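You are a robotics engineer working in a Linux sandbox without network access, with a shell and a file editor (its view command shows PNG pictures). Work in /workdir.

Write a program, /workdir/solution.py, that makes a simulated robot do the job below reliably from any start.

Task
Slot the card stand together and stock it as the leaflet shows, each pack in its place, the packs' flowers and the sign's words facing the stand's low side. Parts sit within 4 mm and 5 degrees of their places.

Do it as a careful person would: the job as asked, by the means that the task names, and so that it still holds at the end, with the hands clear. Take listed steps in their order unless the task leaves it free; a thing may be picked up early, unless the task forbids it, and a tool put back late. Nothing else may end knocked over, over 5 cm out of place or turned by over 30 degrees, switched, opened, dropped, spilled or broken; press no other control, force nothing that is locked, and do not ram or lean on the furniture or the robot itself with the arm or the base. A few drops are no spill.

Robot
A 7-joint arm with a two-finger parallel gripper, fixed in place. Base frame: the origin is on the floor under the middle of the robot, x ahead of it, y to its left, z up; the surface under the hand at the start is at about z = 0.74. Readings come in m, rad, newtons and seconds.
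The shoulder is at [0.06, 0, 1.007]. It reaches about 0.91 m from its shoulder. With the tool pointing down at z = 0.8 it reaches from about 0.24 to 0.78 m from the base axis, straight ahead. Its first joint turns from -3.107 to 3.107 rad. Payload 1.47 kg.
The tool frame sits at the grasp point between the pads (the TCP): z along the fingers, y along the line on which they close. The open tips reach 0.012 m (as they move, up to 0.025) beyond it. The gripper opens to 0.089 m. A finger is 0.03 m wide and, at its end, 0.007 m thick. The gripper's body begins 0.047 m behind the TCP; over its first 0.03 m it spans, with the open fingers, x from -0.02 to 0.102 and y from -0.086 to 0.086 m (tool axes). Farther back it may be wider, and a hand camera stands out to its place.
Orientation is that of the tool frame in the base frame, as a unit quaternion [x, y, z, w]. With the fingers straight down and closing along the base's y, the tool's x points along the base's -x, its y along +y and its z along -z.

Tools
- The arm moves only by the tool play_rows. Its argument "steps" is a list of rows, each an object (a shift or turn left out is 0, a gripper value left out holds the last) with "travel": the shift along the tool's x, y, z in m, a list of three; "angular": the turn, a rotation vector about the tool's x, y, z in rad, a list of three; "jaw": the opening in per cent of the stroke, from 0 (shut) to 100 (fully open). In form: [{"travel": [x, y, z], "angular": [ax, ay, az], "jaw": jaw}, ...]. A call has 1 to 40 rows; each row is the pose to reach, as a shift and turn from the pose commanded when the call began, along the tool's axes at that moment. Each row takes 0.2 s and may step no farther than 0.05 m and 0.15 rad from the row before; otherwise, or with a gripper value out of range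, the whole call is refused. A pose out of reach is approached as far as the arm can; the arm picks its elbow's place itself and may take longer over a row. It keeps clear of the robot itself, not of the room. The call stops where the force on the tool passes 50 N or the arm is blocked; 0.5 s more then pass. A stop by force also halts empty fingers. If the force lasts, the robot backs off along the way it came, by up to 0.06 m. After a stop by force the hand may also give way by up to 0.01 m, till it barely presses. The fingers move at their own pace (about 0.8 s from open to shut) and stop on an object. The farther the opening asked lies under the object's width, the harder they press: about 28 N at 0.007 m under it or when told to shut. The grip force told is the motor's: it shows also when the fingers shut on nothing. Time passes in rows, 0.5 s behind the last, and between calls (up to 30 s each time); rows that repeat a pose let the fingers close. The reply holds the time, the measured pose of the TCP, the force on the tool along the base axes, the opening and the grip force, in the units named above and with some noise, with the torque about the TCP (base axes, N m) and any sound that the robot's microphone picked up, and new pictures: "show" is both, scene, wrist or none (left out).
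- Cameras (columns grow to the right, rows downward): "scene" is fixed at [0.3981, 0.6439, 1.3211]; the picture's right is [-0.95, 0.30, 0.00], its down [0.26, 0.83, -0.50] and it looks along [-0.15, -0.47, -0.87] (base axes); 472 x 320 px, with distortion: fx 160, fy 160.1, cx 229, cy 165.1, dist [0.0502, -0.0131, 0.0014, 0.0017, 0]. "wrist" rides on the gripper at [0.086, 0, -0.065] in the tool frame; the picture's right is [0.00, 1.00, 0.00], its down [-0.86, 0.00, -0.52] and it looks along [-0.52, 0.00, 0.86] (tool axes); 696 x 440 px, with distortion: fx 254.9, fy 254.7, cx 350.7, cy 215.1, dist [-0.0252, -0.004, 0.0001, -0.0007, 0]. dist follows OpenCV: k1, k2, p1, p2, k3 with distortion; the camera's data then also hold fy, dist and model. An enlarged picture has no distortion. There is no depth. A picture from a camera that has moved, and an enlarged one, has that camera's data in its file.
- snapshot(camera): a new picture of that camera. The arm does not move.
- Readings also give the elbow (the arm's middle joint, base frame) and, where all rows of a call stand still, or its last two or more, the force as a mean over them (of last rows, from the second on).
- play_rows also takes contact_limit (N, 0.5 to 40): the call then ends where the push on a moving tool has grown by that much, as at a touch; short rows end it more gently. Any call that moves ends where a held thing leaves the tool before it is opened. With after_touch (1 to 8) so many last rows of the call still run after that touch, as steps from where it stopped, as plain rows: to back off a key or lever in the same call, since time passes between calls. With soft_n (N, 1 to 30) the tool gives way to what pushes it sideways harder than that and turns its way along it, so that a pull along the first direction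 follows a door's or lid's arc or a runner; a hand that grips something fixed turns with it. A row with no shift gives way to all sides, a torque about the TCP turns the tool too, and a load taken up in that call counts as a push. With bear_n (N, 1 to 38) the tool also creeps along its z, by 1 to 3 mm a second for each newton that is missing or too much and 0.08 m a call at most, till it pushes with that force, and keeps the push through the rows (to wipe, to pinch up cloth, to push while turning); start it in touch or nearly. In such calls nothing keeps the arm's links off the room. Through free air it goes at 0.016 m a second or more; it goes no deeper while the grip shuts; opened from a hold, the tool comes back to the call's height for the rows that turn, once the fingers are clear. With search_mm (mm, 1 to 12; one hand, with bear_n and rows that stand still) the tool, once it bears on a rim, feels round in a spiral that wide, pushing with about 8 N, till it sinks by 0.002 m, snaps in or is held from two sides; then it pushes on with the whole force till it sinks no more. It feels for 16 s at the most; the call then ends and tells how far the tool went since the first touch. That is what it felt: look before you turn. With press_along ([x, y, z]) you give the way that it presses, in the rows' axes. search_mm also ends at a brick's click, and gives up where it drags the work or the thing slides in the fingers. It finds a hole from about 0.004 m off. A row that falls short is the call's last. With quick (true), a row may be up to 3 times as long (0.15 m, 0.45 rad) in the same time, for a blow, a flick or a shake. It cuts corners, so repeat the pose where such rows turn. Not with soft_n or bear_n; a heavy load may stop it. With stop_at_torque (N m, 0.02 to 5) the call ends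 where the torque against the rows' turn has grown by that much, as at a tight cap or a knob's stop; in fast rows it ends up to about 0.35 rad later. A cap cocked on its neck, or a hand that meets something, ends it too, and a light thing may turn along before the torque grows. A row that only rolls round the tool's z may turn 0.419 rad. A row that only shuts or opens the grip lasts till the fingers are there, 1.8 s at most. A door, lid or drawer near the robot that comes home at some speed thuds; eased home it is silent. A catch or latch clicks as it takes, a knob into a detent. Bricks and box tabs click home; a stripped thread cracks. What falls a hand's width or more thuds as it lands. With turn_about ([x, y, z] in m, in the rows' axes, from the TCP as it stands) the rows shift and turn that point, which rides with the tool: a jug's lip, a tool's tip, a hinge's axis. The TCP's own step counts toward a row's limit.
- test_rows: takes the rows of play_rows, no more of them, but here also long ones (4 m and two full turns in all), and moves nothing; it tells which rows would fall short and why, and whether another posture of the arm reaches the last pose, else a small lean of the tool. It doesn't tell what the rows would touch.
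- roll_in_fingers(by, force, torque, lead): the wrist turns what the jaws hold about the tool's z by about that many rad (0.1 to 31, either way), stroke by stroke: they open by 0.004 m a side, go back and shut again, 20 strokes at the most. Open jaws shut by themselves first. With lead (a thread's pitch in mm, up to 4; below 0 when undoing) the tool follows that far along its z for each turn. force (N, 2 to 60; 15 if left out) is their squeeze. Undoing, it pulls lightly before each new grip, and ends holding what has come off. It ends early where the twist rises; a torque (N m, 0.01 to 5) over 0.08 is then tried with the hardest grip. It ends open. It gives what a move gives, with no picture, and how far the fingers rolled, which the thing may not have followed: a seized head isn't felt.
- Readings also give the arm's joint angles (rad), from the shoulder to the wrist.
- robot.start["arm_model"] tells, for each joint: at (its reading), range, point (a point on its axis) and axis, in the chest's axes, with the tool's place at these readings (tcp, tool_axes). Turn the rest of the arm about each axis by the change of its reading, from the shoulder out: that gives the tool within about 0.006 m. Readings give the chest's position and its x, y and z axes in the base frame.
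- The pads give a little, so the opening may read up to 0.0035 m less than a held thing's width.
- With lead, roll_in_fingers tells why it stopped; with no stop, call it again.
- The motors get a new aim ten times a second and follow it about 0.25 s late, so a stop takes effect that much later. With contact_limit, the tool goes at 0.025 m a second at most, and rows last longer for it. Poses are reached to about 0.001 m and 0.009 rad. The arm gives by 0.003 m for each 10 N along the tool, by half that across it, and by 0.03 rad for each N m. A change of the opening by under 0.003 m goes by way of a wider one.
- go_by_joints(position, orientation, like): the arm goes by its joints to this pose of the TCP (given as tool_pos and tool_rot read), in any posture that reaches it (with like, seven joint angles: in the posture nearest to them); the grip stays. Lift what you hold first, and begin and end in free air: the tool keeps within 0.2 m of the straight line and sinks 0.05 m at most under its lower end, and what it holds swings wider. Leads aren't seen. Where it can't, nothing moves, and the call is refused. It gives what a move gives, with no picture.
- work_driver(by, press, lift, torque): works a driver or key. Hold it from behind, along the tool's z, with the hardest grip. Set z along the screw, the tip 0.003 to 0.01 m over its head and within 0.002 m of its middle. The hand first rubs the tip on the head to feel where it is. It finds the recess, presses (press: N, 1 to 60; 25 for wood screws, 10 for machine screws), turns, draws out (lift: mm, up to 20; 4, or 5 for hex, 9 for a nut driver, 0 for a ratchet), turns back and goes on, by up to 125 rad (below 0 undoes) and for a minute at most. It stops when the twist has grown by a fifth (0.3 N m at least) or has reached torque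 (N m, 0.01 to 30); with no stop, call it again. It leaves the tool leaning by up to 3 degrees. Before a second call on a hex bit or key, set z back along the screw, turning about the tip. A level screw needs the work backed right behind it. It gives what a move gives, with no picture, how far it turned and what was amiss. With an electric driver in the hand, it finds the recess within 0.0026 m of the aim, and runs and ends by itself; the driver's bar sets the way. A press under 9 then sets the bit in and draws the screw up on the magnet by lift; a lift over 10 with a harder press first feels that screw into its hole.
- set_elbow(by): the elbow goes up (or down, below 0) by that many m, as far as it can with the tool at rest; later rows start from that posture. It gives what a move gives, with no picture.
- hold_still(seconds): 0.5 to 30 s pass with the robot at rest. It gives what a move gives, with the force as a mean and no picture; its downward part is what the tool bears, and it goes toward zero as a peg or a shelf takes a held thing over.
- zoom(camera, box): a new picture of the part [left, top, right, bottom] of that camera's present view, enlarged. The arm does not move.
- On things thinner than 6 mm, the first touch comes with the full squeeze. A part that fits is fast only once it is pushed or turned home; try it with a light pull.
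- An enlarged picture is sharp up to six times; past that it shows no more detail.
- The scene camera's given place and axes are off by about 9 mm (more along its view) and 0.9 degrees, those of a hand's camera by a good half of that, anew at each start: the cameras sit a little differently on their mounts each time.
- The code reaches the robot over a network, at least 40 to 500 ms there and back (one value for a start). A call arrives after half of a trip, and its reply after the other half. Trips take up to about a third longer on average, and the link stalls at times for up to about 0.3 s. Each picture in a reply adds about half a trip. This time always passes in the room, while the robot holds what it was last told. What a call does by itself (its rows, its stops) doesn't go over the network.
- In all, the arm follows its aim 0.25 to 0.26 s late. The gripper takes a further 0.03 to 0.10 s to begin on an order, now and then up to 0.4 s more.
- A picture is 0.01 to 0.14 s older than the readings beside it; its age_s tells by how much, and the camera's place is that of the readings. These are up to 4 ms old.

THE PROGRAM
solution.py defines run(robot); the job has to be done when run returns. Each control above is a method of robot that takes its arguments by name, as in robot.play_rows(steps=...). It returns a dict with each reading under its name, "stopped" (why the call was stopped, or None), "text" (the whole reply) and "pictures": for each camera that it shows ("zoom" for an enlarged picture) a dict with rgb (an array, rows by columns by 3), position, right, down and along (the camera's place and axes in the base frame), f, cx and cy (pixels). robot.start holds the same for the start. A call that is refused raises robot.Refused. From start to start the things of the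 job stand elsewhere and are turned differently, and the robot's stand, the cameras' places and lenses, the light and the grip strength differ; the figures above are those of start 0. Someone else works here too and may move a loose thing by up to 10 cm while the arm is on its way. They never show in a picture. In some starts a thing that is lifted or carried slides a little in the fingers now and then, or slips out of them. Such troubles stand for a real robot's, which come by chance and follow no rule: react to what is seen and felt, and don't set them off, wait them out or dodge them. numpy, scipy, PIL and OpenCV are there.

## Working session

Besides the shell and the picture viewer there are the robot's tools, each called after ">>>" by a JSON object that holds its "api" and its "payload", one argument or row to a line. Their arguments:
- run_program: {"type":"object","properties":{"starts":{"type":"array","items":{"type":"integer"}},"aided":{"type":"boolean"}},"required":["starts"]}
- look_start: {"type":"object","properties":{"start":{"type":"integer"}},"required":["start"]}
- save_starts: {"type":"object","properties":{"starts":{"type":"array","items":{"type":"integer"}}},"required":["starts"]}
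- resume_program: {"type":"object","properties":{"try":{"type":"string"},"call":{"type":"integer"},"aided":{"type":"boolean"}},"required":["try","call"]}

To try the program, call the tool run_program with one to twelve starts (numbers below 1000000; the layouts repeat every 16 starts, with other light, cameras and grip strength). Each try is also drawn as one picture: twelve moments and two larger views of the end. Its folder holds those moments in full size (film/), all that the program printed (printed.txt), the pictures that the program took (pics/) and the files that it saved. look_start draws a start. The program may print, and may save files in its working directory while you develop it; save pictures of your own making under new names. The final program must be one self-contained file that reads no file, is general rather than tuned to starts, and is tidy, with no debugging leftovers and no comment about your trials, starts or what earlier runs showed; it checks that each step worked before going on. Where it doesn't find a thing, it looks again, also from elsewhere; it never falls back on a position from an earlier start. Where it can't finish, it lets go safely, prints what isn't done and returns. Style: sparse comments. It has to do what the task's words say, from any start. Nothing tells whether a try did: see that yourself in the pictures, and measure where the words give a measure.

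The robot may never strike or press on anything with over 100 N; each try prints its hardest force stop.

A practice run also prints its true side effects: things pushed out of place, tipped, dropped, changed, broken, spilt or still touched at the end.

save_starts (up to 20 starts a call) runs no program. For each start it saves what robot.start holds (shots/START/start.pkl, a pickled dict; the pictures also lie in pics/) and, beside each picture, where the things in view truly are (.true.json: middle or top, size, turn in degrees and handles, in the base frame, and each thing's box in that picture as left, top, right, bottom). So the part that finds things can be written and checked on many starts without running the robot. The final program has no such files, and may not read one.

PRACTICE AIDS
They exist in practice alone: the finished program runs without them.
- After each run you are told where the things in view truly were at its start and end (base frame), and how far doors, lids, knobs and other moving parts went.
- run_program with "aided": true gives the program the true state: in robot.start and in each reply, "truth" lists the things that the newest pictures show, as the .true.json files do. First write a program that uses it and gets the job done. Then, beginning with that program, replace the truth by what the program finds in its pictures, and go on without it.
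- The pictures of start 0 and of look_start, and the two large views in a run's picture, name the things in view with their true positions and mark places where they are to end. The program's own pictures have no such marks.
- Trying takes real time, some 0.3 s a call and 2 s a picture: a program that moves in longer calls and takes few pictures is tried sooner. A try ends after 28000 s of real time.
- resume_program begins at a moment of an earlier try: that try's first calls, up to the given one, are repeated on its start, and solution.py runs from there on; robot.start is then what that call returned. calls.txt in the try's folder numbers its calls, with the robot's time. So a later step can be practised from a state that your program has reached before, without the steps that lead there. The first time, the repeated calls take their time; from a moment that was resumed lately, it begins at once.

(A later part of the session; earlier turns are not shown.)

```bash
cd /workdir && wc -l src/*.py dev/*.py && cat src/a_geom.py
```

```text
  263 src/a_geom.py
  324 src/b_vision.py
  165 src/c_arm.py
   67 src/d_plan.py
  151 src/e_scene.py
  271 src/f_job.py
   30 dev/cal0.py
   12 dev/clr.py
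   10 dev/ed.py
   55 dev/gs.py
   51 dev/lib0.py
   34 dev/load.py
   67 dev/meas.py
   13 dev/mont.py
   12 dev/pics.py
   12 dev/replay_survey.py
   18 dev/t.py
   40 dev/tail_debug.py
   36 dev/tail_exp.py
   25 dev/tail_survey.py
 1656 total
"""Slots the card stand together and stocks it, in the leaflet's order.

Parts are found and measured by fitting their edge models to hand camera pictures.
Lengths are in mm. Stand axes: x from the low side to the back, y to the left, z up.
"""
from dataclasses import dataclass

import cv2
import numpy as np
from scipy.optimize import least_squares, linear_sum_assignment
from scipy.spatial.transform import Rotation

X, Y, Z = np.eye(3)


# ---------------------------------------------------------------- poses

def pose(at=(0, 0, 0), turn=(0, 0, 0)):
    T = np.eye(4)
    T[:3, :3] = cv2.Rodrigues(np.array(turn, float))[0]
    T[:3, 3] = at
    return T


def frame(at, x, y, z):
    return pose(at, Rotation.from_matrix(np.column_stack([x, y, z])).as_rotvec())


def inverse(T):
    return np.linalg.inv(T)


def apply(T, points):
    return points @ T[:3, :3].T + T[:3, 3]


def turn_of(T):
    return Rotation.from_matrix(T[:3, :3]).as_rotvec()


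def yaw_of(T):
    return np.arctan2(T[1, 0] - T[0, 1], T[0, 0] + T[1, 1])


def shifted(T, by):
    return pose(by) @ T


def norm(v):
    return np.linalg.norm(v, axis=-1)


def unit(v):
    return v / np.maximum(norm(v), 1e-9)[..., None]


def wrap(angle):
    return (angle + np.pi) % (2 * np.pi) - np.pi


def apart(A, B):
    return norm(A[:3, 3] - B[:3, 3]), norm(turn_of(inverse(A) @ B))


def between(A, B, share):
    way = inverse(A) @ B
    return A @ pose(way[:3, 3] * share, turn_of(way) * share)


HALF_TURN = pose(turn=np.pi * Z)


# ---------------------------------------------------------------- the kit

class Shape:
    """A flat part: an outline with holes, drawn in two axes and extruded along the third."""

    GRID, MARGIN = 4, 30

    def __init__(self, name, axes, span, outline, holes=(), symmetric=True):
        self.name, self.symmetric, self.span = name, symmetric, span
        self.basis = np.array([{'x': X, 'y': Y, 'z': Z}[a] for a in axes])
        self.loops = [np.array(outline, float)] + [np.array(h[::-1], float) for h in holes]
        self.low = np.append(self.loops[0].min(0), span[0])
        self.high = np.append(self.loops[0].max(0), span[1])
        self.corners = np.array([[*p, s] for p in outline for s in span]) @ self.basis
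        self.middle = (self.low + self.high) / 2 @ self.basis
        self.size = (self.high - self.low) @ self.basis
        self.radius = norm(self.size) / 2
        self._make_distance_map()
        self._make_edge_points()

    def _make_distance_map(self):
        self.origin = self.low[:2] - self.MARGIN
        columns, rows = ((self.high[:2] + self.MARGIN - self.origin) * self.GRID).astype(int)
        solid = np.zeros((rows, columns), np.uint8)
        cv2.fillPoly(solid, [np.round((p - self.origin) * self.GRID).astype(np.int32)
                             for p in self.loops], 1)
        self.map = (cv2.distanceTransform(1 - solid, cv2.DIST_L2, 5)
                    - cv2.distanceTransform(solid, cv2.DIST_L2, 5) + solid) / self.GRID

    def _make_edge_points(self):
        edges = []
        for loop in self.loops:
            ring = np.column_stack([loop, np.zeros(len(loop))])
            ahead = np.roll(ring, -1, 0)
            outward = np.cross(unit(ahead - ring), Z)
            for a, b, n, before in zip(ring, ahead, outward, np.roll(outward, 1, 0)):
                for level, face in zip(self.span, (-Z, Z)):
                    edges.append((a + level * Z, b + level * Z, n, face, loop is self.loops[0]))
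                if np.cross(before, n)[2] > 0:
                    edges.append((a + self.span[0] * Z, a + self.span[1] * Z, before, n,
                                  loop is self.loops[0]))
        rows = []
        for a, b, first, second, outer in edges:
            length = norm(b - a)
            count = int(np.ceil(min(length / 1.2, 3 + length / 5)))
            for s in (np.arange(count) + 0.5) / count:
                rows.append([*(a + s * (b - a)), *unit(b - a), *first, *second, outer])
        rows = np.array(rows)
        self.points, self.tangents, self.first, self.second = (
            rows[:, i:i + 3] @ self.basis for i in (0, 3, 6, 9))
        self.outer = rows[:, 12] > 0

    def _planar_distance(self, q):
        cell = np.rint((q[..., :2] - self.origin) * self.GRID).astype(int)
        rows, columns = self.map.shape
        return self.map[cell[..., 1].clip(0, rows - 1), cell[..., 0].clip(0, columns - 1)]

    def distance(self, points):
        q = points @ self.basis.T
        a = self._planar_distance(q)
        b = np.maximum(self.span[0] - q[..., 2], q[..., 2] - self.span[1])
        return np.where((a > 0) & (b > 0), np.hypot(a, b), np.maximum(a, b))

    def hides(self, points, eye):
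        q = points @ self.basis.T
        way = eye @ self.basis.T - q + 1e-9
        a, b = (self.low + 0.15 - q) / way, (self.high - 0.15 - q) / way
        enter = np.maximum(np.minimum(a, b).max(1), 0)
        leave = np.minimum(np.maximum(a, b).min(1), 1)
        hit = enter < leave
        s = enter[hit, None] + (leave - enter)[hit, None] * np.linspace(0, 1, 24)
        inside = self._planar_distance(q[hit, None] + s[..., None] * way[hit, None]) < -0.1
        hit[hit] = inside.any(1)
        return hit


def rectangle(width, height, x=0.0, y=0.0):
    return [(x + i * width / 2, y + j * height / 2) for i, j in ((-1, -1), (1, -1), (1, 1), (-1, 1))]


def mirrored(half):
    return half + [(-a, b) for a, b in half[::-1]]


def crest(right, left, top, bevel):
    return [(right, top - bevel), (right - bevel, top), (left + bevel, top), (left, top - bevel)]


def side_outline():
    line = [(-52, 0), (52, 0)] + crest(52, 41.25, 102, 1.5) + [(41.25, 88)]
    for middle, step, slot in ((26, 102, 58), (0, 72, 28), (-26, 42, 28)):
        tread = crest(middle + 10.75, middle - 10.75, step, 1.5)
        tab = [(middle + 5, step)] + crest(middle + 5, middle - 5, step + 33, 2) + [(middle - 5, step)]
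        line += [(middle + 10.75, step - 14)] + tread[:2] + tab + tread[2:] + [(middle - 10.75, slot)]
    return line + [(-41.25, 28)] + crest(-41.25, -52, 42, 1.5)


def panel_outline(height):
    notch = [(77.65, 0), (80.15, 2.5), (80.15, 10), (86.85, 10), (86.85, 2.5), (89.35, 0)]
    return mirrored(notch + [(100, 0), (100, height - 5), (95, height)])


FOOT = Shape('foot', 'xyz', (0, 16), rectangle(146, 210, -9),
             [rectangle(105, 7, 0, 83.5), rectangle(105, 7, 0, -83.5), rectangle(5, 133, -69)],
             symmetric=False)
SIDE = Shape('side', 'xzy', (-3, 3), side_outline(), symmetric=False)
SHELF = Shape('shelf', 'xyz', (0, 9), rectangle(20.6, 196),
              [rectangle(11, 7, 0, y) for y in (-83.5, 0, 83.5)])
TALL_PANEL = Shape('tall panel', 'yzx', (-2, 2), panel_outline(91))
LOW_PANEL = Shape('low panel', 'yzx', (-2, 2), panel_outline(61))
DIVIDER = Shape('divider', 'xzy', (-3, 3),
                mirrored([(3.5, 0), (5, 1.5), (5, 9), (9.5, 9), (9.5, 54), (5.5, 58)]))
PACK = Shape('pack', 'yzx', (-9, 9), rectangle(74, 105, 0, 52.5), symmetric=False)
SIGN = Shape('sign', 'yzx', (-2, 2), mirrored([(66, 0), (66, 42), (63, 45)]), symmetric=False)


@dataclass(eq=False)
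class Body:
    shape: Shape
    pose: np.ndarray
    colour: str = ''
    support: float = 0.0

    @property
    def middle(self):
        return apply(self.pose, self.shape.middle)

    @property
    def corners(self):
        return apply(self.pose, self.shape.corners)

    def distance(self, points):
        return self.shape.distance(apply(inverse(self.pose), points))


def in_sight(points, eye, bodies):
    seen = np.ones(len(points), bool)
    for body in bodies:
        if seen.any():
            back = inverse(body.pose)
            seen[seen] = ~body.shape.hides(apply(back, points[seen]), apply(back, eye))
    return seen


# ---------------------------------------------------------------- the hand

FULL_GAP = 88.9
CAMERA = frame((86, 0, -65), Y, (-0.856, 0, -0.517), (-0.517, 0, 0.856))
CLEAR_RAY = unit(np.array([-0.28, 0, 0.96]))
FINGER_BLOCKS = [((-12, 12), (0, 6.5), (-3, 0)), ((-15.5, 15.5), (0, 6.5), (-39, -3)),
                 ((-8, 8), (6, 13), (-39, -7)), ((-13, 13), (2, 17), (-50, -39)),
                 ((-13, 13), (2, 26), (-70, -53)), ((-8, 8), (4, 38), (-70, -57)),
                 ((-8, 8), (38, 51), (-75, -60))]
BODY_BLOCKS = [((-25, 25), (-48, 48), (-80, -47)), ((-37, 37), (-48, 48), (-160, -80)),
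               ((-66, -36), (-16, 16), (-120, -78)), ((70, 108), (-22, 22), (-98, -62))]


def tip_reach(gap):
    return np.sqrt(55 ** 2 - (gap / 2 - 9) ** 2) - 29.5


def block_points(block, spacing):
    axes = [np.linspace(a, b, int((b - a) / spacing) + 2) for a, b in block]
    points = np.stack(np.meshgrid(*axes), -1).reshape(-1, 3)
    return points[((points == points.min(0)) | (points == points.max(0))).any(1)]


def finger_blocks(gap, spacing):
    return [(block_points(block, spacing) + (0, gap / 2, tip_reach(gap))) * (1, side, 1)
            for block in FINGER_BLOCKS for side in (1, -1)]


def hand_points(gap):
    return np.vstack(finger_blocks(gap, 4) + [block_points(b, 7) for b in BODY_BLOCKS])


def hand_at(at, camera_side, lean):
    """Tool pose that points down, leaning away from the camera's side by so many degrees."""
    c, s = np.cos(np.radians(lean)), np.sin(np.radians(lean))
    x, z = camera_side * c + Z * s, camera_side * s - Z * c
    return frame(at, x, np.cross(z, x), z)


def heading(angle):
    return np.array([np.cos(angle), np.sin(angle), 0.0])




def viewpoint(target, camera_side, lean, distance):
    return hand_at(target, camera_side, lean) @ pose(-CAMERA[:3, 3] - distance * CLEAR_RAY)
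```

```bash
cd /workdir && cat src/b_vision.py
```

```text
# ---------------------------------------------------------------- vision

LENS_SPREAD = np.array([6, 6, 12, 0.01, 0.01, 0.01, 0.001])


def smooth(image, sigma):
    return cv2.GaussianBlur(image, (0, 0), sigma)


def edge_map(rgb, valid):
    """Edges of about equal weight, as doubled gradient angles in two channels."""
    soft = smooth(rgb, 0.8)
    gx, gy = (cv2.Sobel(soft, cv2.CV_32F, *d, scale=1 / 8) for d in ((1, 0), (0, 1)))
    ones = np.ones(3, np.float32)
    xx, yy, xy = (gx * gx) @ ones, (gy * gy) @ ones, (gx * gy) @ ones
    weight = valid / (0.6 * (xx + yy) + 0.6 * smooth(xx + yy, 1.5) + 25)
    return np.dstack([(xx - yy) * weight, 2 * xy * weight]).astype(np.float32)


class Lens:
    """What the hand camera's given place and focal length are off by."""

    def __init__(self):
        self.correct(np.zeros(7))

    def correct(self, error):
        self.error, self.pose, self.stretch = error, pose(error[:3], error[3:6]), 1 + error[6]


class View:
    def __init__(self, picture, gap, lens):
        self.rgb = picture['rgb'].astype(np.float32)
        self.given = frame(np.array(picture['position']) * 1000,
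                           picture['right'], picture['down'], picture['along'])
        self.tool = self.given @ inverse(CAMERA)
        self.given_f = picture['f']
        self.centre = np.array([picture['cx'], picture['cy']]) - 0.5
        self.size = np.array(self.rgb.shape[1::-1])
        self.lens = lens
        self.free = self._free_of_fingers(gap)
        self._edges = {}

    @property
    def pose(self):
        return self.given @ self.lens.pose

    @property
    def eye(self):
        return self.pose[:3, 3]

    @property
    def f(self):
        return self.given_f * self.lens.stretch

    def _free_of_fingers(self, gap):
        free = np.zeros(self.rgb.shape[:2], np.uint8)
        free[3:-3, 3:-3] = 1
        rim = 1.0 if self.lens.error.any() else 10.0
        for block in finger_blocks(gap, 99) + [block_points(BODY_BLOCKS[0], 99)]:
            hull = cv2.convexHull(self.project(apply(self.tool, block)).clip(-9999, 9999).astype(np.int32))
            cv2.fillConvexPoly(free, hull, 0)
            cv2.polylines(free, [hull], True, 0, int(rim * self.f / 50) + 1)
        return free

    def local(self, points):
        return (points - self.eye) @ self.pose[:3, :3]

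    def project(self, points):
        q = self.local(points)
        return self.centre + self.f * q[..., :2] / np.maximum(q[..., 2:], 1.0)

    def scale_at(self, point):
        return self.f / max(self.local(point)[2], 40.0)

    def cell(self, pixels):
        i = np.rint(pixels).clip(0, self.size - 1).astype(int)
        return i[..., 1], i[..., 0]

    def sees(self, points, bodies):
        seen = self.free[self.cell(self.project(points))] > 0
        seen[seen] = in_sight(points[seen], self.eye, bodies)
        return seen

    def edges(self, blur):
        level = max(0, int(round(2 * np.log2(max(blur, 1.0)))))
        if not self._edges:
            self._edges[None] = edge_map(self.rgb, self.free)
        if level not in self._edges:
            self._edges[level] = smooth(self._edges[None], 2 ** (level / 2)) * 2 ** (level / 2)
        return self._edges[level]

    def nearest_edges(self, pixels, normals, reach):
        """Offset to the likeliest edge along each normal, and that edge's contrast."""
        half = np.ceil(reach.max() * 1.5) + 1
        steps = np.arange(-half, half + 0.1, 0.5)
        along = normals[:, ::-1] * (1, -1)
        profile = 0
        for k in (-1.5, -0.5, 0.5, 1.5):
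            at = (pixels + k * along)[:, None] + steps[:, None] * normals[:, None]
            profile = profile + cv2.remap(self.rgb, at.astype(np.float32), None, cv2.INTER_CUBIC,
                                          borderMode=cv2.BORDER_REPLICATE) / 4
        slope = norm(profile[:, 3:] - profile[:, :-3]) / 1.5
        a, b, c = slope[:, :-2], slope[:, 1:-1], slope[:, 2:]
        offsets = steps[2:-3] + 0.25 + 0.25 * (a - c) / np.minimum(a - 2 * b + c, -1e-6)
        merit = ((b >= a) & (b > c)) * b ** 0.7 * np.exp(-0.5 * (offsets / reach[:, None]) ** 2)
        best = np.arange(len(b)), merit.argmax(1)
        return offsets[best].clip(-half, half), b[best] * (merit[best] > 0)


class Sighting:
    """The edge points of one body that one view shows."""

    def __init__(self, body, view, others, floor):
        shape, self.view = body.shape, view
        to_eye = unit(apply(inverse(body.pose), view.eye) - shape.points)
        facing = np.maximum((to_eye * shape.first).sum(1), (to_eye * shape.second).sum(1))
        world = apply(body.pose, shape.points)
        keep = (facing > 0.08) & (world[:, 2] > floor)
        keep[keep] = view.sees(world[keep], [body] + [b for b in others if b is not body])
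        self.points, self.tangents = shape.points[keep], shape.tangents[keep]
        self.weights = np.where(shape.outer[keep], 1.0, 0.15)

    def scores(self, poses, blur):
        turns, places = poses[:, :3, :3].transpose(0, 2, 1), poses[:, None, :3, 3]
        pick = slice(None, None, len(self.points) // 250 + 1)
        world = self.points[pick] @ turns + places
        pixels = self.view.project(world)
        t = unit(self.view.project(world + self.tangents[pick] @ turns) - pixels)
        e = self.view.edges(blur * self.view.scale_at(world[0].mean(0)))[self.view.cell(pixels)]
        match = e[..., 0] * (t[..., 1] ** 2 - t[..., 0] ** 2) - e[..., 1] * 2 * t[..., 0] * t[..., 1]
        return match.mean(1) * len(self.points)

    def measure(self, T, reach):
        """Pixel misfits, their weights, and their derivatives by the body's and the lens's errors."""
        view = self.view
        world = apply(T, self.points)
        q, pixels = view.local(world), view.project(world)
        normals = unit(view.project(world + self.tangents @ T[:3, :3].T) - pixels)[:, ::-1] * (1, -1)
        scale = view.f / np.maximum(q[:, 2], 20)
        window = (reach * scale).clip(1.0, 25)
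        misfit, contrast = view.nearest_edges(pixels, normals, window)
        slant = (normals * q[:, :2]).sum(1) / q[:, 2]
        pull = scale[:, None] * np.column_stack([normals, -slant])
        on_body = pull @ view.pose[:3, :3].T @ T[:3, :3]
        slopes = np.column_stack([on_body, np.cross(self.points, on_body),
                                  -pull, -np.cross(q, pull), view.f * slant])
        clear = ((contrast - 3) / 6).clip(0, 1)
        spread = 0.6 + 0.15 * scale
        weights = self.weights * clear / spread ** 2 / (1 + (2 * misfit / window) ** 2) ** 2
        hits = clear * (abs(misfit) < 0.6 + 0.45 * scale)
        return misfit, weights, slopes, hits


def sightings_of(body, views, others, floor):
    found = [Sighting(body, view, others, floor) for view in views]
    return [s for s in found if len(s.points) >= 8]


def perturbed(T, twists, pivot):
    moves = np.tile(np.eye(4), (len(twists), 1, 1))
    moves[:, :3, :3] = Rotation.from_rotvec(twists[:, 3:]).as_matrix()
    moves[:, :3, 3] = twists[:, :3] + pivot - moves[:, :3, :3] @ pivot
    return T @ moves


def search(body, views, others, spread, floor=-np.inf, pivot=np.zeros(3), count=700):
    """Moves the body to the pose within about the spread whose edges match best."""
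    sightings = sightings_of(body, views, others, floor)
    if not sightings:
        return
    random = np.random.default_rng(0)
    spread = np.array(spread, float)
    best, blur = np.zeros((1, 6)), spread[:3].max() / 3
    for share in (1, 0.35, 0.12):
        twists = best[random.integers(len(best), size=count)] + random.normal(size=(count, 6)) * spread * share
        twists = np.vstack([best, twists])
        poses = perturbed(body.pose, twists, pivot)
        order = np.argsort(-sum(s.scores(poses, blur * share ** 0.7) for s in sightings))
        best = twists[order[:count // 60]]
    body.pose = poses[order[0]]


def fit(body, views, others, spread, floor=-np.inf, pivot=np.zeros(3), prior=None,
        reaches=(1.5, 1.0, 0.7, 0.5, 0.5)):
    """Refines the body's pose and notes what share of its edges the views bear out."""
    prior = body.pose if prior is None else prior
    about = np.eye(6)
    about[:3, 3:] = np.cross(pivot, np.eye(3))
    stiffness = about.T @ np.diag(1 / np.array(spread, float) ** 2) @ about
    sightings = sightings_of(body, views, others, floor)
    body.support = 0.0
    if not sightings:
        return body.support
    for reach in reaches:
        misfit, weights, slopes, hits = map(
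            np.concatenate, zip(*(s.measure(body.pose, reach) for s in sightings)))
        slopes, off = slopes[:, :6], inverse(prior) @ body.pose
        step = np.linalg.solve(slopes.T * weights @ slopes + stiffness,
                               slopes.T @ (weights * misfit) - stiffness @ np.r_[off[:3, 3], turn_of(off)])
        body.pose = body.pose @ pose(step[:3], step[3:])
    shares = np.concatenate([s.weights for s in sightings])
    body.support = hits @ shares / (shares.sum() + 2 * len(views) + 2)
    return body.support


def reconcile(lens, body, views, poses):
    """Sets the lens's errors and the body's pose so as to explain the pose that each view gave."""
    corners, first = body.shape.corners, body.pose
    seen = [view.project(apply(T, corners)) for view, T in zip(views, poses)]

    def misfit(x):
        lens.correct(x[:7].copy())
        body.pose = first @ pose(x[7:10], x[10:])
        return np.r_[np.ravel([view.project(body.corners) for view in views]) - np.ravel(seen),
                     0.1 * x[:7] / LENS_SPREAD]

    misfit(least_squares(misfit, np.zeros(13), x_scale='jac').x)


def calibrate(lens, bodies, views, floors, reaches):
    """Fits the lens's errors together with the poses of bodies that stand upright."""
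    count = len(bodies)
    stiffness = 1 / np.r_[np.tile([20, 20, 20, 0.01, 0.01, 0.1], count), LENS_SPREAD] ** 2
    for reach in reaches:
        matrix, pull = np.diag(stiffness), np.zeros(6 * count + 7)
        pull[-7:] = -stiffness[-7:] * lens.error
        for k, (body, floor) in enumerate(zip(bodies, floors)):
            index = np.r_[6 * k:6 * k + 6, -7:0]
            pull[index[3:5]] = stiffness[3:5] * np.cross(Z, body.pose[2, :3])[:2]
            for sighting in sightings_of(body, views, bodies, floor):
                misfit, weights, slopes, _ = sighting.measure(body.pose, reach)
                weights = weights / max(1.0, reach) ** 2
                matrix[np.ix_(index, index)] += slopes.T * weights @ slopes
                pull[index] += slopes.T @ (weights * misfit)
        step = np.linalg.solve(matrix, pull)
        for k, body in enumerate(bodies):
            body.pose = body.pose @ pose(step[6 * k:6 * k + 3], step[6 * k + 3:6 * k + 6])
        lens.correct(lens.error + step[-7:])


class EdgeField:
    """Edges on which several views agree, sampled on level planes over a patch of the table."""

    CELL = 2.0

    def __init__(self, views, patch, half_sizes):
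        self.views = views
        self.origin = patch @ pose((-half_sizes[0], -half_sizes[1], 0))
        self.cells = tuple(int(2 * h / self.CELL) for h in half_sizes)
        self._levels = {}

    def level(self, height):
        if height not in self._levels:
            self._levels[height] = self._gather(height)
        return self._levels[height]

    def _gather(self, height):
        fine = (self.cells[0] * 2, self.cells[1] * 2)
        grid = np.meshgrid(*(np.arange(n, dtype=np.float32) * self.CELL for n in self.cells))
        total = np.zeros((4, *self.cells[::-1]), np.float32)
        for view in self.views:
            plane = inverse(view.pose) @ self.origin @ pose(height * Z)
            lens = np.array([[view.f, 0, view.centre[0]], [0, view.f, view.centre[1]], [0, 0, 1]])
            warp = lens @ (plane[:3][:, [0, 1, 3]] * (self.CELL / 2, self.CELL / 2, 1))
            valid = cv2.warpPerspective(view.free, warp, fine, flags=cv2.WARP_INVERSE_MAP)
            x, y, w, h = cv2.boundingRect(valid[::2, ::2].copy())
            if min(w, h) < 4:
                continue
            crop = np.s_[y:y + h, x:x + w]
            rgb = cv2.warpPerspective(view.rgb, warp @ [[1, 0, 2 * x], [0, 1, 2 * y], [0, 0, 1]],
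                                      (2 * w, 2 * h), flags=cv2.WARP_INVERSE_MAP | cv2.INTER_LINEAR,
                                      borderMode=cv2.BORDER_REPLICATE)
            valid = valid[2 * y:2 * (y + h), 2 * x:2 * (x + w)]
            e = (smooth(edge_map(rgb, valid), 1.0) * valid[..., None])[::2, ::2]
            eye = apply(inverse(self.origin), view.eye)
            dx, dy = grid[0][crop] - float(eye[0]), grid[1][crop] - float(eye[1])
            upright = (e[..., 0] * (dy * dy - dx * dx) - e[..., 1] * 2 * dx * dy) / (dx * dx + dy * dy + 900)
            total[:, y:y + h, x:x + w] += (e[..., 0], e[..., 1], upright, valid[::2, ::2])
        return total[:3] / (total[3] + 1)

    def candidates(self, shape, rest, floor, count):
        """The best matching poses of a shape that rests so on the table, at any place and yaw."""
        points, tangents = apply(rest, shape.points), shape.tangents @ rest[:3, :3].T
        up = np.maximum(shape.first @ rest[2, :3], shape.second @ rest[2, :3]) > 0.9
        upright = (abs(tangents[:, 2]) > 0.9) & (np.ptp(points[:, 2]) > 30)
        use = np.flatnonzero((up | upright) & (points[:, 2] > floor))
        use = use[np.linspace(0, len(use) - 1, min(len(use), 90)).astype(int)]
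        heights = np.where(upright, np.round(points[:, 2] / 15 - 0.2) * 15, np.round(points[:, 2]))
        levels = [self.level(heights[i]) for i in use]
        pad = int(norm(points[:, :2]).max() / self.CELL) + 2
        columns, rows = self.cells
        best, best_yaw = np.zeros((2, rows, columns), np.float32)
        full = np.pi if shape in (PACK, SIGN) or shape.symmetric else 2 * np.pi
        full = full if rest[2, 2] > 0.9 else 2 * np.pi
        for yaw in np.linspace(0, full, int(full * pad / 1.5), endpoint=False):
            turn = pose(turn=yaw * Z)
            offsets = pad - np.rint(apply(turn, points[use]) / self.CELL).astype(int)
            score = np.zeros((rows + 2 * pad, columns + 2 * pad), np.float32)
            for (i, j, _), t, level in zip(offsets, apply(turn, tangents[use]), levels):
                score[j:j + rows, i:i + columns] += level[2] if abs(t[2]) > 0.9 else cv2.addWeighted(
                    level[0], t[1] ** 2 - t[0] ** 2, level[1], -2 * t[0] * t[1], 0)
            score = score[pad:-pad, pad:-pad]
            best_yaw[score > best] = yaw
            np.maximum(best, score, out=best)
        js, is_ = np.nonzero((best == cv2.dilate(best, np.ones((7, 7), np.uint8))) & (best > 0))
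        order = np.argsort(-best[js, is_])[:count]
        return [self.origin @ pose((i * self.CELL, j * self.CELL, 0), best_yaw[j, i] * Z) @ rest
                for i, j in zip(is_[order], js[order])]


def colours_on(body, points, normal, view, others):
    """Colours of those points of one face that the view shows and does not overexpose."""
    world = apply(body.pose, points)
    seen = view.sees(world, [b for b in others if b is not body])
    seen &= unit(view.eye - world) @ body.pose[:3, :3] @ normal > 0.2
    colours = view.rgb[view.cell(view.project(world[seen]))]
    return colours[colours.max(1) < 250]


def tint_of(rgb):
    """Colour without brightness, as a complex number whose angle is the hue."""
    return np.log(rgb + 8) @ np.exp(2j * np.pi / 3 * np.arange(3))
```

```bash
cd /workdir && cat src/c_arm.py src/d_plan.py
```

```text
# ---------------------------------------------------------------- the arm

class Setback(Exception):
    """A step did not work out."""


class Kinematics:
    def __init__(self, start):
        model, chest = start['arm_model'], np.array(start['chest position'])
        self.rest = np.array(model['at'])
        self.axes = unit(np.array(model['axis']))
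        self.points = (np.array(model['point']) + chest) * 1000
        self.tool = frame((np.array(model['tcp']) + chest) * 1000, *model['tool_axes'])
        self.low, self.high = np.array(model['range']).T + [[0.04], [-0.04]]
        self.low[5] = 0.3  # keeps the wrist from flipping
        self.shoulder = self.points[0]

    def bearing(self, point):
        return np.arctan2(*(point - self.shoulder)[1::-1])

    def swing(self, T):
        """How far the camera's side is turned from pointing away from the robot."""
        return wrap(np.arctan2(T[1, 0] + T[0, 1], T[0, 0] - T[1, 1]) - self.bearing(T[:3, 3]))

    def _forward(self, joints):
        T, axes, points = np.eye(4), [], []
        for axis, point, angle in zip(self.axes, self.points, joints - self.rest):
            axes.append(T[:3, :3] @ axis)
            points.append(apply(T, point))
            link = pose(turn=axis * angle)
            link[:3, 3] = point - link[:3, :3] @ point
            T = T @ link
        T = T @ self.tool
        return T, np.vstack([np.cross(axes, T[:3, 3] - points).T / 300, np.transpose(axes)])

    def solve(self, T):
        """Joint angles with the elbow up that reach the pose, or None."""
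        joints = np.array([self.bearing(T[:3, 3]), 0.3, 0, 1.8, 0, 1.0, -self.swing(T)])
        ease = np.array([1, 1, 0.3, 1, 1, 1, 1])
        for _ in range(70):
            reached, slopes = self._forward(joints)
            error = np.r_[(T - reached)[:3, 3] / 300, turn_of(T @ inverse(reached))]
            if norm(error) < 1e-3:
                return joints
            slopes = slopes * ease
            step = ease * (slopes.T @ np.linalg.solve(slopes @ slopes.T + 2e-3 * np.eye(6), error))
            joints = np.clip(joints + step / max(1, 2 * norm(step)), self.low, self.high)
        return None


class Arm:
    def __init__(self, robot):
        self.robot, self.reply = robot, robot.start
        self.kinematics = Kinematics(robot.start)
        self.lens = Lens()
        self.camera = robot.start['pictures']['wrist']
        self.biases = []
        self._view_of(self.camera)
        self.aim = self.pose

    def _read_pose(self):
        return pose(np.array(self.reply['tool_pos']) * 1000,
                    Rotation.from_quat(self.reply['tool_rot']).as_rotvec())

    @property
    def pose(self):
        """The tool's pose, reckoned like the places of the hand camera."""
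        read, bias = self._read_pose(), np.mean(self.biases[-12:], axis=0)
        T = pose(turn=bias[3:]) @ read
        T[:3, 3] = read[:3, 3] + bias[:3]
        return T

    @property
    def gap(self):
        return self.reply['finger_gap'] * 1000

    @property
    def force(self):
        return np.array(self.reply['force'])

    def _view_of(self, picture):
        view, read = View(picture, self.gap, self.lens), self._read_pose()
        self.biases.append(np.r_[(view.tool - read)[:3, 3], turn_of(view.tool @ inverse(read))])
        return view

    def picture(self, points=None, margin=8.0):
        """An enlarged picture that takes in as many of the points as the camera does."""
        size = np.array(self.camera['rgb'].shape[1::-1])
        low, high = np.zeros(2), size
        if points is not None:
            q = apply(inverse(self.pose @ CAMERA @ self.lens.pose), points)
            depth = np.maximum(q[:, 2:], 30)
            pixels = (self.camera['cx'], self.camera['cy']) + self.camera['f'] * q[:, :2] / depth
            rim = margin * self.camera['f'] / depth
            low = (pixels - rim).min(0).clip(0, size - 100)
            high = np.maximum((pixels + rim).max(0).clip(0, size), low + 100)
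        reply = self.robot.zoom(camera='wrist', box=[int(v) for v in (*low, *high)])
        return self._view_of(reply['pictures']['zoom'])

    def _note_aim(self, aim):
        """The joints move in steps, so single readings scatter round the commanded pose."""
        distance, angle = apart(aim, self.pose)
        self.aim = between(aim, self.pose, 0.3 if distance < 4 and angle < 0.02 else 1.0)

    def move(self, *waypoints, pace=40.0, gap=None, limit=None, rest=2):
        """Passes through the poses at so many mm a row; tells whether it got to the end."""
        path = [self.aim]
        for goal in waypoints:
            count = int(max(np.divide(apart(path[-1], goal), (pace, 0.13)))) + 1
            path += [between(path[-1], goal, k / count) for k in range(1, count + 1)]
        path += path[-1:] * rest
        jaw = {} if gap is None else {'jaw': float(np.clip(100 * gap / FULL_GAP, 0, 100))}
        options = {} if limit is None else {'contact_limit': limit}
        while len(path) > 1:
            back, rows = inverse(path[0]), []
            for T in path[1:41]:
                rows.append({'travel': ((back @ T)[:3, 3] / 1000).tolist(),
                             'angular': turn_of(back @ T).tolist(), **jaw})
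                if norm(rows[-1]['angular']) > 2.9:
                    break
            self.reply = self.robot.play_rows(steps=rows, **options)
            if self.reply['stopped']:
                passed = [between(a, b, k / 8) for a, b in zip(path, path[1:]) for k in range(9)]
                self._note_aim(min(passed, key=lambda T: np.dot(apart(T, self.pose), (1, 100))))
                return False
            path = path[len(rows):]
        self._note_aim(path[0])
        return True

    def set_gap(self, gap):
        self.move(gap=gap, rest=2)

    def take_posture(self, goal):
        joints = self.kinematics.solve(goal)
        if joints is None:
            return False
        try:
            self.reply = self.robot.go_by_joints(
                position=(goal[:3, 3] / 1000).tolist(), like=joints.tolist(),
                orientation=Rotation.from_matrix(goal[:3, :3]).as_quat().tolist())
        except self.robot.Refused:
            return False
        self._note_aim(goal)
        return not self.reply['stopped']

    def arc_to(self, end, up):
        """Poses round the robot that keep the wrist in its range and this tool axis near upright."""
        k, begin = self.kinematics, self.aim
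        tilts = [Rotation.align_vectors(T[:3, :3] @ up, Z)[0].as_rotvec() for T in (begin, end)]
        upright, last_upright = (pose(turn=-tilt) @ T for tilt, T in zip(tilts, (begin, end)))
        wrist = self.reply['joint angles'][6]
        round_base = wrap(k.bearing(end[:3, 3]) - k.bearing(begin[:3, 3]))
        spin = round_base + k.swing(end) + wrist - wrap(k.swing(begin) + wrist)
        spin += wrap(yaw_of(last_upright @ inverse(upright)) - spin)
        first = begin[:3, 3] - k.shoulder
        last = apply(pose(turn=-round_base * Z), end[:3, 3] - k.shoulder)
        count = int(max(apart(begin, end)[0] / 36, abs(spin) / 0.24)) + 1
        poses = []
        for s in np.linspace(0, 1, count + 1):
            T = pose(turn=(1 - s) * tilts[0] + s * tilts[1]) @ pose(turn=s * spin * Z) @ upright
            T[:3, 3] = k.shoulder + apply(pose(turn=s * round_base * Z), first + s * (last - first))
            poses.append(T)
        return poses


# ---------------------------------------------------------------- the leaflet

@dataclass
class Grip:
    """How a part is held, in its own axes."""
    tip: tuple
    camera_side: np.ndarray
    leans: tuple
    slack: float

    @property
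    def axis(self):
        return abs(np.cross(self.camera_side, Z))

    def tool(self, lean, width):
        return hand_at(self.tip, self.camera_side, lean) @ pose(-tip_reach(width) * Z)


@dataclass
class Step:
    """A part's seat in the stand, and the offsets from it that the part passes on its way in.

    Where the hand has no room to go all the way, the part is let go at the height `drop`,
    bowed forward by `bow` degrees, and slides home.
    """
    name: str
    shape: Shape
    seat: tuple
    way: list
    colour: str = ''
    drop: float = 0.0
    bow: float = 0.0

    def seat_on(self, foot):
        return foot.pose @ pose(self.seat + SLOT_FLOOR * Z)


SLOT_FLOOR = 2.5
GRIPS = {SIDE: Grip((26, 0, 89), X, (0, 10), 8),
         SHELF: Grip((0, 0, 0), Y, (15, 0, 25), 9),
         TALL_PANEL: Grip((0, 0, 73), Y, (25, 10, 35, 40), 8),
         LOW_PANEL: Grip((0, 0, 50), Y, (0, 10, 20), 3),
         DIVIDER: Grip((-7, 0, 44), X, (17,), 6),
         PACK: Grip((0, 5, 85), -Y, (0, 15, 30, 40), 7),
         SIGN: Grip((0, 54, 32), -Y, (40,), 3)}
HUES = {'pink': -10, 'green': 80, 'yellow': 49, 'blue': -150, 'purple': -68, 'orange': 33}
TIERS = (('front', 'pink', 'green'), ('middle', 'yellow', 'blue'), ('back', 'purple', 'orange'))


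def leaflet():
    steps = [Step(f'{name} side', SIDE, (0, y, 0), [(0, 0, 21)])
             for name, y in (('left', 83.5), ('right', -83.5))]
    tiers = [(name, colours, 26 * i - 26, 30 * i + 42) for i, (name, *colours) in enumerate(TIERS)]
    steps += [Step(f'{name} shelf', SHELF, (x, 0, z), [(0, 0, 38)]) for name, _, x, z in tiers]
    for name, _, x, z in tiers:
        way = [(2, 0, 28), (0, 0, 20)] if name == 'back' else [(-2.5, 0, 57), (0, 0, 50)]
        steps.append(Step(f'{name} tall panel', TALL_PANEL, (x + 13, 0, z - 24), way))
    steps.append(Step('low panel', LOW_PANEL, (-39, 0, 18), [(-2, 0, 28), (0, 0, 20)], drop=10, bow=2.5))
    steps += [Step(f'{name} divider', DIVIDER, (x, 0, z), [(-2, 0, 50), (0, 0, 36), (0, 0, 14)])
              for name, _, x, z in tiers]
    for _, colours, x, z in tiers:
        steps += [Step(f'{colour} pack', PACK, (x, 41.75 * side, z + 9),
                       [(-2.5, 2.5 * side, 42), (0, 0, 34)], colour)
                  for colour, side in zip(colours, (1, -1))]
    return steps + [Step('sign', SIGN, (-69, 0, 0), [(0, 0, 21)], drop=10, bow=3.5)]
```

```bash
cd /workdir && cat src/e_scene.py
```

```text
# ---------------------------------------------------------------- what stands where

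TABLE = 740.0
RACK_TOP = 13.0
RACK_RESTS = {PACK: 1, TALL_PANEL: 1, SIDE: 1, SHELF: 6, LOW_PANEL: 1, SIGN: 1, DIVIDER: 2}


def turned_round(body):
    return Body(body.shape, body.pose @ pose(body.shape.middle * (2, 2, 0)) @ HALF_TURN, body.colour)


def overlap(body, other):
    return (norm(body.middle - other.middle) < body.shape.radius + other.shape.radius
            and other.distance(apply(body.pose, body.shape.points)).min() < 1.0)


def face_points(x, ys, zs):
    return np.array([(x, y, z) for y in ys for z in zs], float)


class Scene:
    def __init__(self, foot):
        self.foot, self.loose, self.placed = foot, [], []
        self.surveyed = False

    @property
    def stand(self):
        return [self.foot] + self.placed

    @property
    def bodies(self):
        return self.stand + self.loose

    @property
    def level(self):
        return self.foot.pose[2, 3]

    @property
    def top(self):
        return max([self.level + SIDE.size[2]] + [b.corners[:, 2].max() for b in self.bodies])

    def clearance(self, points, ignored=None):
        return min([points[:, 2].min() - self.level]
                   + [b.distance(points).min() for b in self.bodies if b is not ignored])

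    def share_seen(self, body, eye):
        return in_sight(apply(body.pose, body.shape.points), eye, self.bodies).mean()

    def lift_needed(self, points):
        """How far the points must rise to pass over all that is near them."""
        lift = self.level + (45 if self.surveyed else SIDE.size[2] + 25) - points[:, 2].min()
        for body in self.bodies:
            centre, sizes, angle = cv2.minAreaRect(body.corners[:, :2].astype(np.float32))
            q = apply(inverse(pose((*centre, 0), np.radians(angle) * Z)), points)
            near = (abs(q[:, :2]) < np.array(sizes) / 2 + 25).all(1)
            if near.any():
                lift = max(lift, body.corners[:, 2].max() + 20 - points[near, 2].min())
        return lift

    def refit(self, body, views):
        return fit(body, views, self.bodies, (2, 2, 2, 0.02, 0.02, 0.03), self.level + RACK_TOP)

    def find(self, shape, count, field, views):
        floor, found = self.level + RACK_TOP, []
        for T in field.candidates(shape, pose(RACK_RESTS[shape] * Z), RACK_TOP, 80):
            body = Body(shape, T)
            if len(found) < count + 10 and not any(overlap(body, other) for other in self.bodies):
                turn = 3 / norm(shape.size[:2] / 2)
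                search(body, views, self.bodies, (2, 2, 2, 0.01, 0.01, turn), floor, count=300)
                self.refit(body, views)
                found.append(body)
        while found and count:
            best = max(found, key=lambda b: b.support)
            if best.support < 0.68:
                break
            self.loose.append(best)
            count -= 1
            found = [b for b in found if not overlap(b, best)]
            for body in found:
                if norm(body.middle - best.middle) < 120:
                    self.refit(body, views)

    def print_on(self, body, views, side):
        """The share of probes on one face that show a pack's window or the sign's field, if seen."""
        if body.shape is SIGN:
            plain, normal = face_points(0, range(-50, 51, 10), [45]), Z
            probes = face_points(2 * side, range(-58, 59, 4), (20, 37))
        else:
            plain, normal = face_points(9 * side, (-32, 32), range(70, 101, 5)), side * X
            probes = face_points(9 * side, range(-20, 21, 4), (85, 90))
        differs = []
        for view in views:
            ground = colours_on(body, plain, normal, view, self.bodies)
            if len(ground) > 2:
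                tint = tint_of(np.median(ground, 0))
                differs += list(abs(tint_of(colours_on(body, probes, side * X, view, self.bodies)) - tint)
                                > 0.45 * abs(tint))
        return np.mean(differs) if len(differs) > 10 else None

    def hue_of(self, pack, views):
        rim = np.arange(70, 101, 5)
        patches = [(face_points(0, range(-25, 26, 5), [105]), Z)]
        for side in (1, -1):
            patches += [(face_points(9 * side, (-32, 32), rim), side * X), (face_points(0, [37 * side], rim), side * Y)]
        return np.angle(sum(tint_of(colours_on(pack, *patch, view, self.bodies)).sum()
                            for patch in patches for view in views))

    def read_faces(self, fresh, views):
        """Turns the models of packs and sign to face as the things do, and names the packs."""
        for body in fresh:
            if body.shape in (PACK, SIGN):
                front, back = (self.print_on(body, views, side) for side in (1, -1))
                print('faces', body.shape.name, front, back)
                if front is None and back is None:
                    self.loose.remove(body)
                elif (0.4 if front is None else front) < (0.4 if back is None else back):
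                    body.pose = body.pose @ HALF_TURN
        packs = [b for b in self.loose if b.shape is PACK and not b.colour]
        names = [name for name in HUES if name not in [b.colour for b in self.bodies]]
        hues = [self.hue_of(pack, views) for pack in packs]
        print('hues', np.degrees(hues))
        misses = wrap(np.subtract.outer(hues, np.radians([HUES[name] for name in names]))) ** 2
        for i, j in zip(*linear_sum_assignment(misses)):
            packs[i].colour = names[j]

    def track_stand(self, views, held=()):
        before, others = self.foot.pose, self.bodies + list(held)
        spread = (2, 2, 0.3, 0.001, 0.001, 0.02)
        search(self.foot, views, others, spread, self.level + 3, count=300)
        support = fit(self.foot, views, others, spread, self.level + 3, prior=before)
        for body in self.placed:
            body.pose = self.foot.pose @ inverse(before) @ body.pose
        return support


def mat_in(view, foot):
    """Pose and half sizes of the mat: the patch that has the colour seen round the foot."""
    ring = apply(foot.pose, np.array([(x, y, 0) for x in (-100, -9, 82) for y in range(-120, 121, 10)
                                      if x != -9 or abs(y) == 120], float))
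    tint, cells = tint_of(smooth(view.rgb, 1.5)), view.cell(view.project(ring))
    alike = (abs(tint - tint_of(np.median(view.rgb[cells], 0))) < 0.15) & (view.free > 0)
    labels = cv2.connectedComponents(cv2.dilate(alike.astype(np.uint8), np.ones((3, 3), np.uint8)))[1]
    rows, columns = np.nonzero(alike & (labels == np.median(labels[cells])))
    rays = np.column_stack([(np.column_stack([columns, rows]) - view.centre) / view.f,
                            np.ones(len(rows))]) @ view.pose[:3, :3].T
    points = view.eye + rays * (foot.pose[2, 3] - view.eye[2]) / rays[:, 2:]
    centre, sizes, angle = cv2.minAreaRect(np.vstack([points, ring])[:, :2].astype(np.float32))
    turn = np.radians(angle) + (np.pi / 2 if sizes[0] > sizes[1] else 0)
    return pose((*centre, foot.pose[2, 3]), turn * Z), np.minimum(np.sort(sizes) / 2, (300, 550))
```

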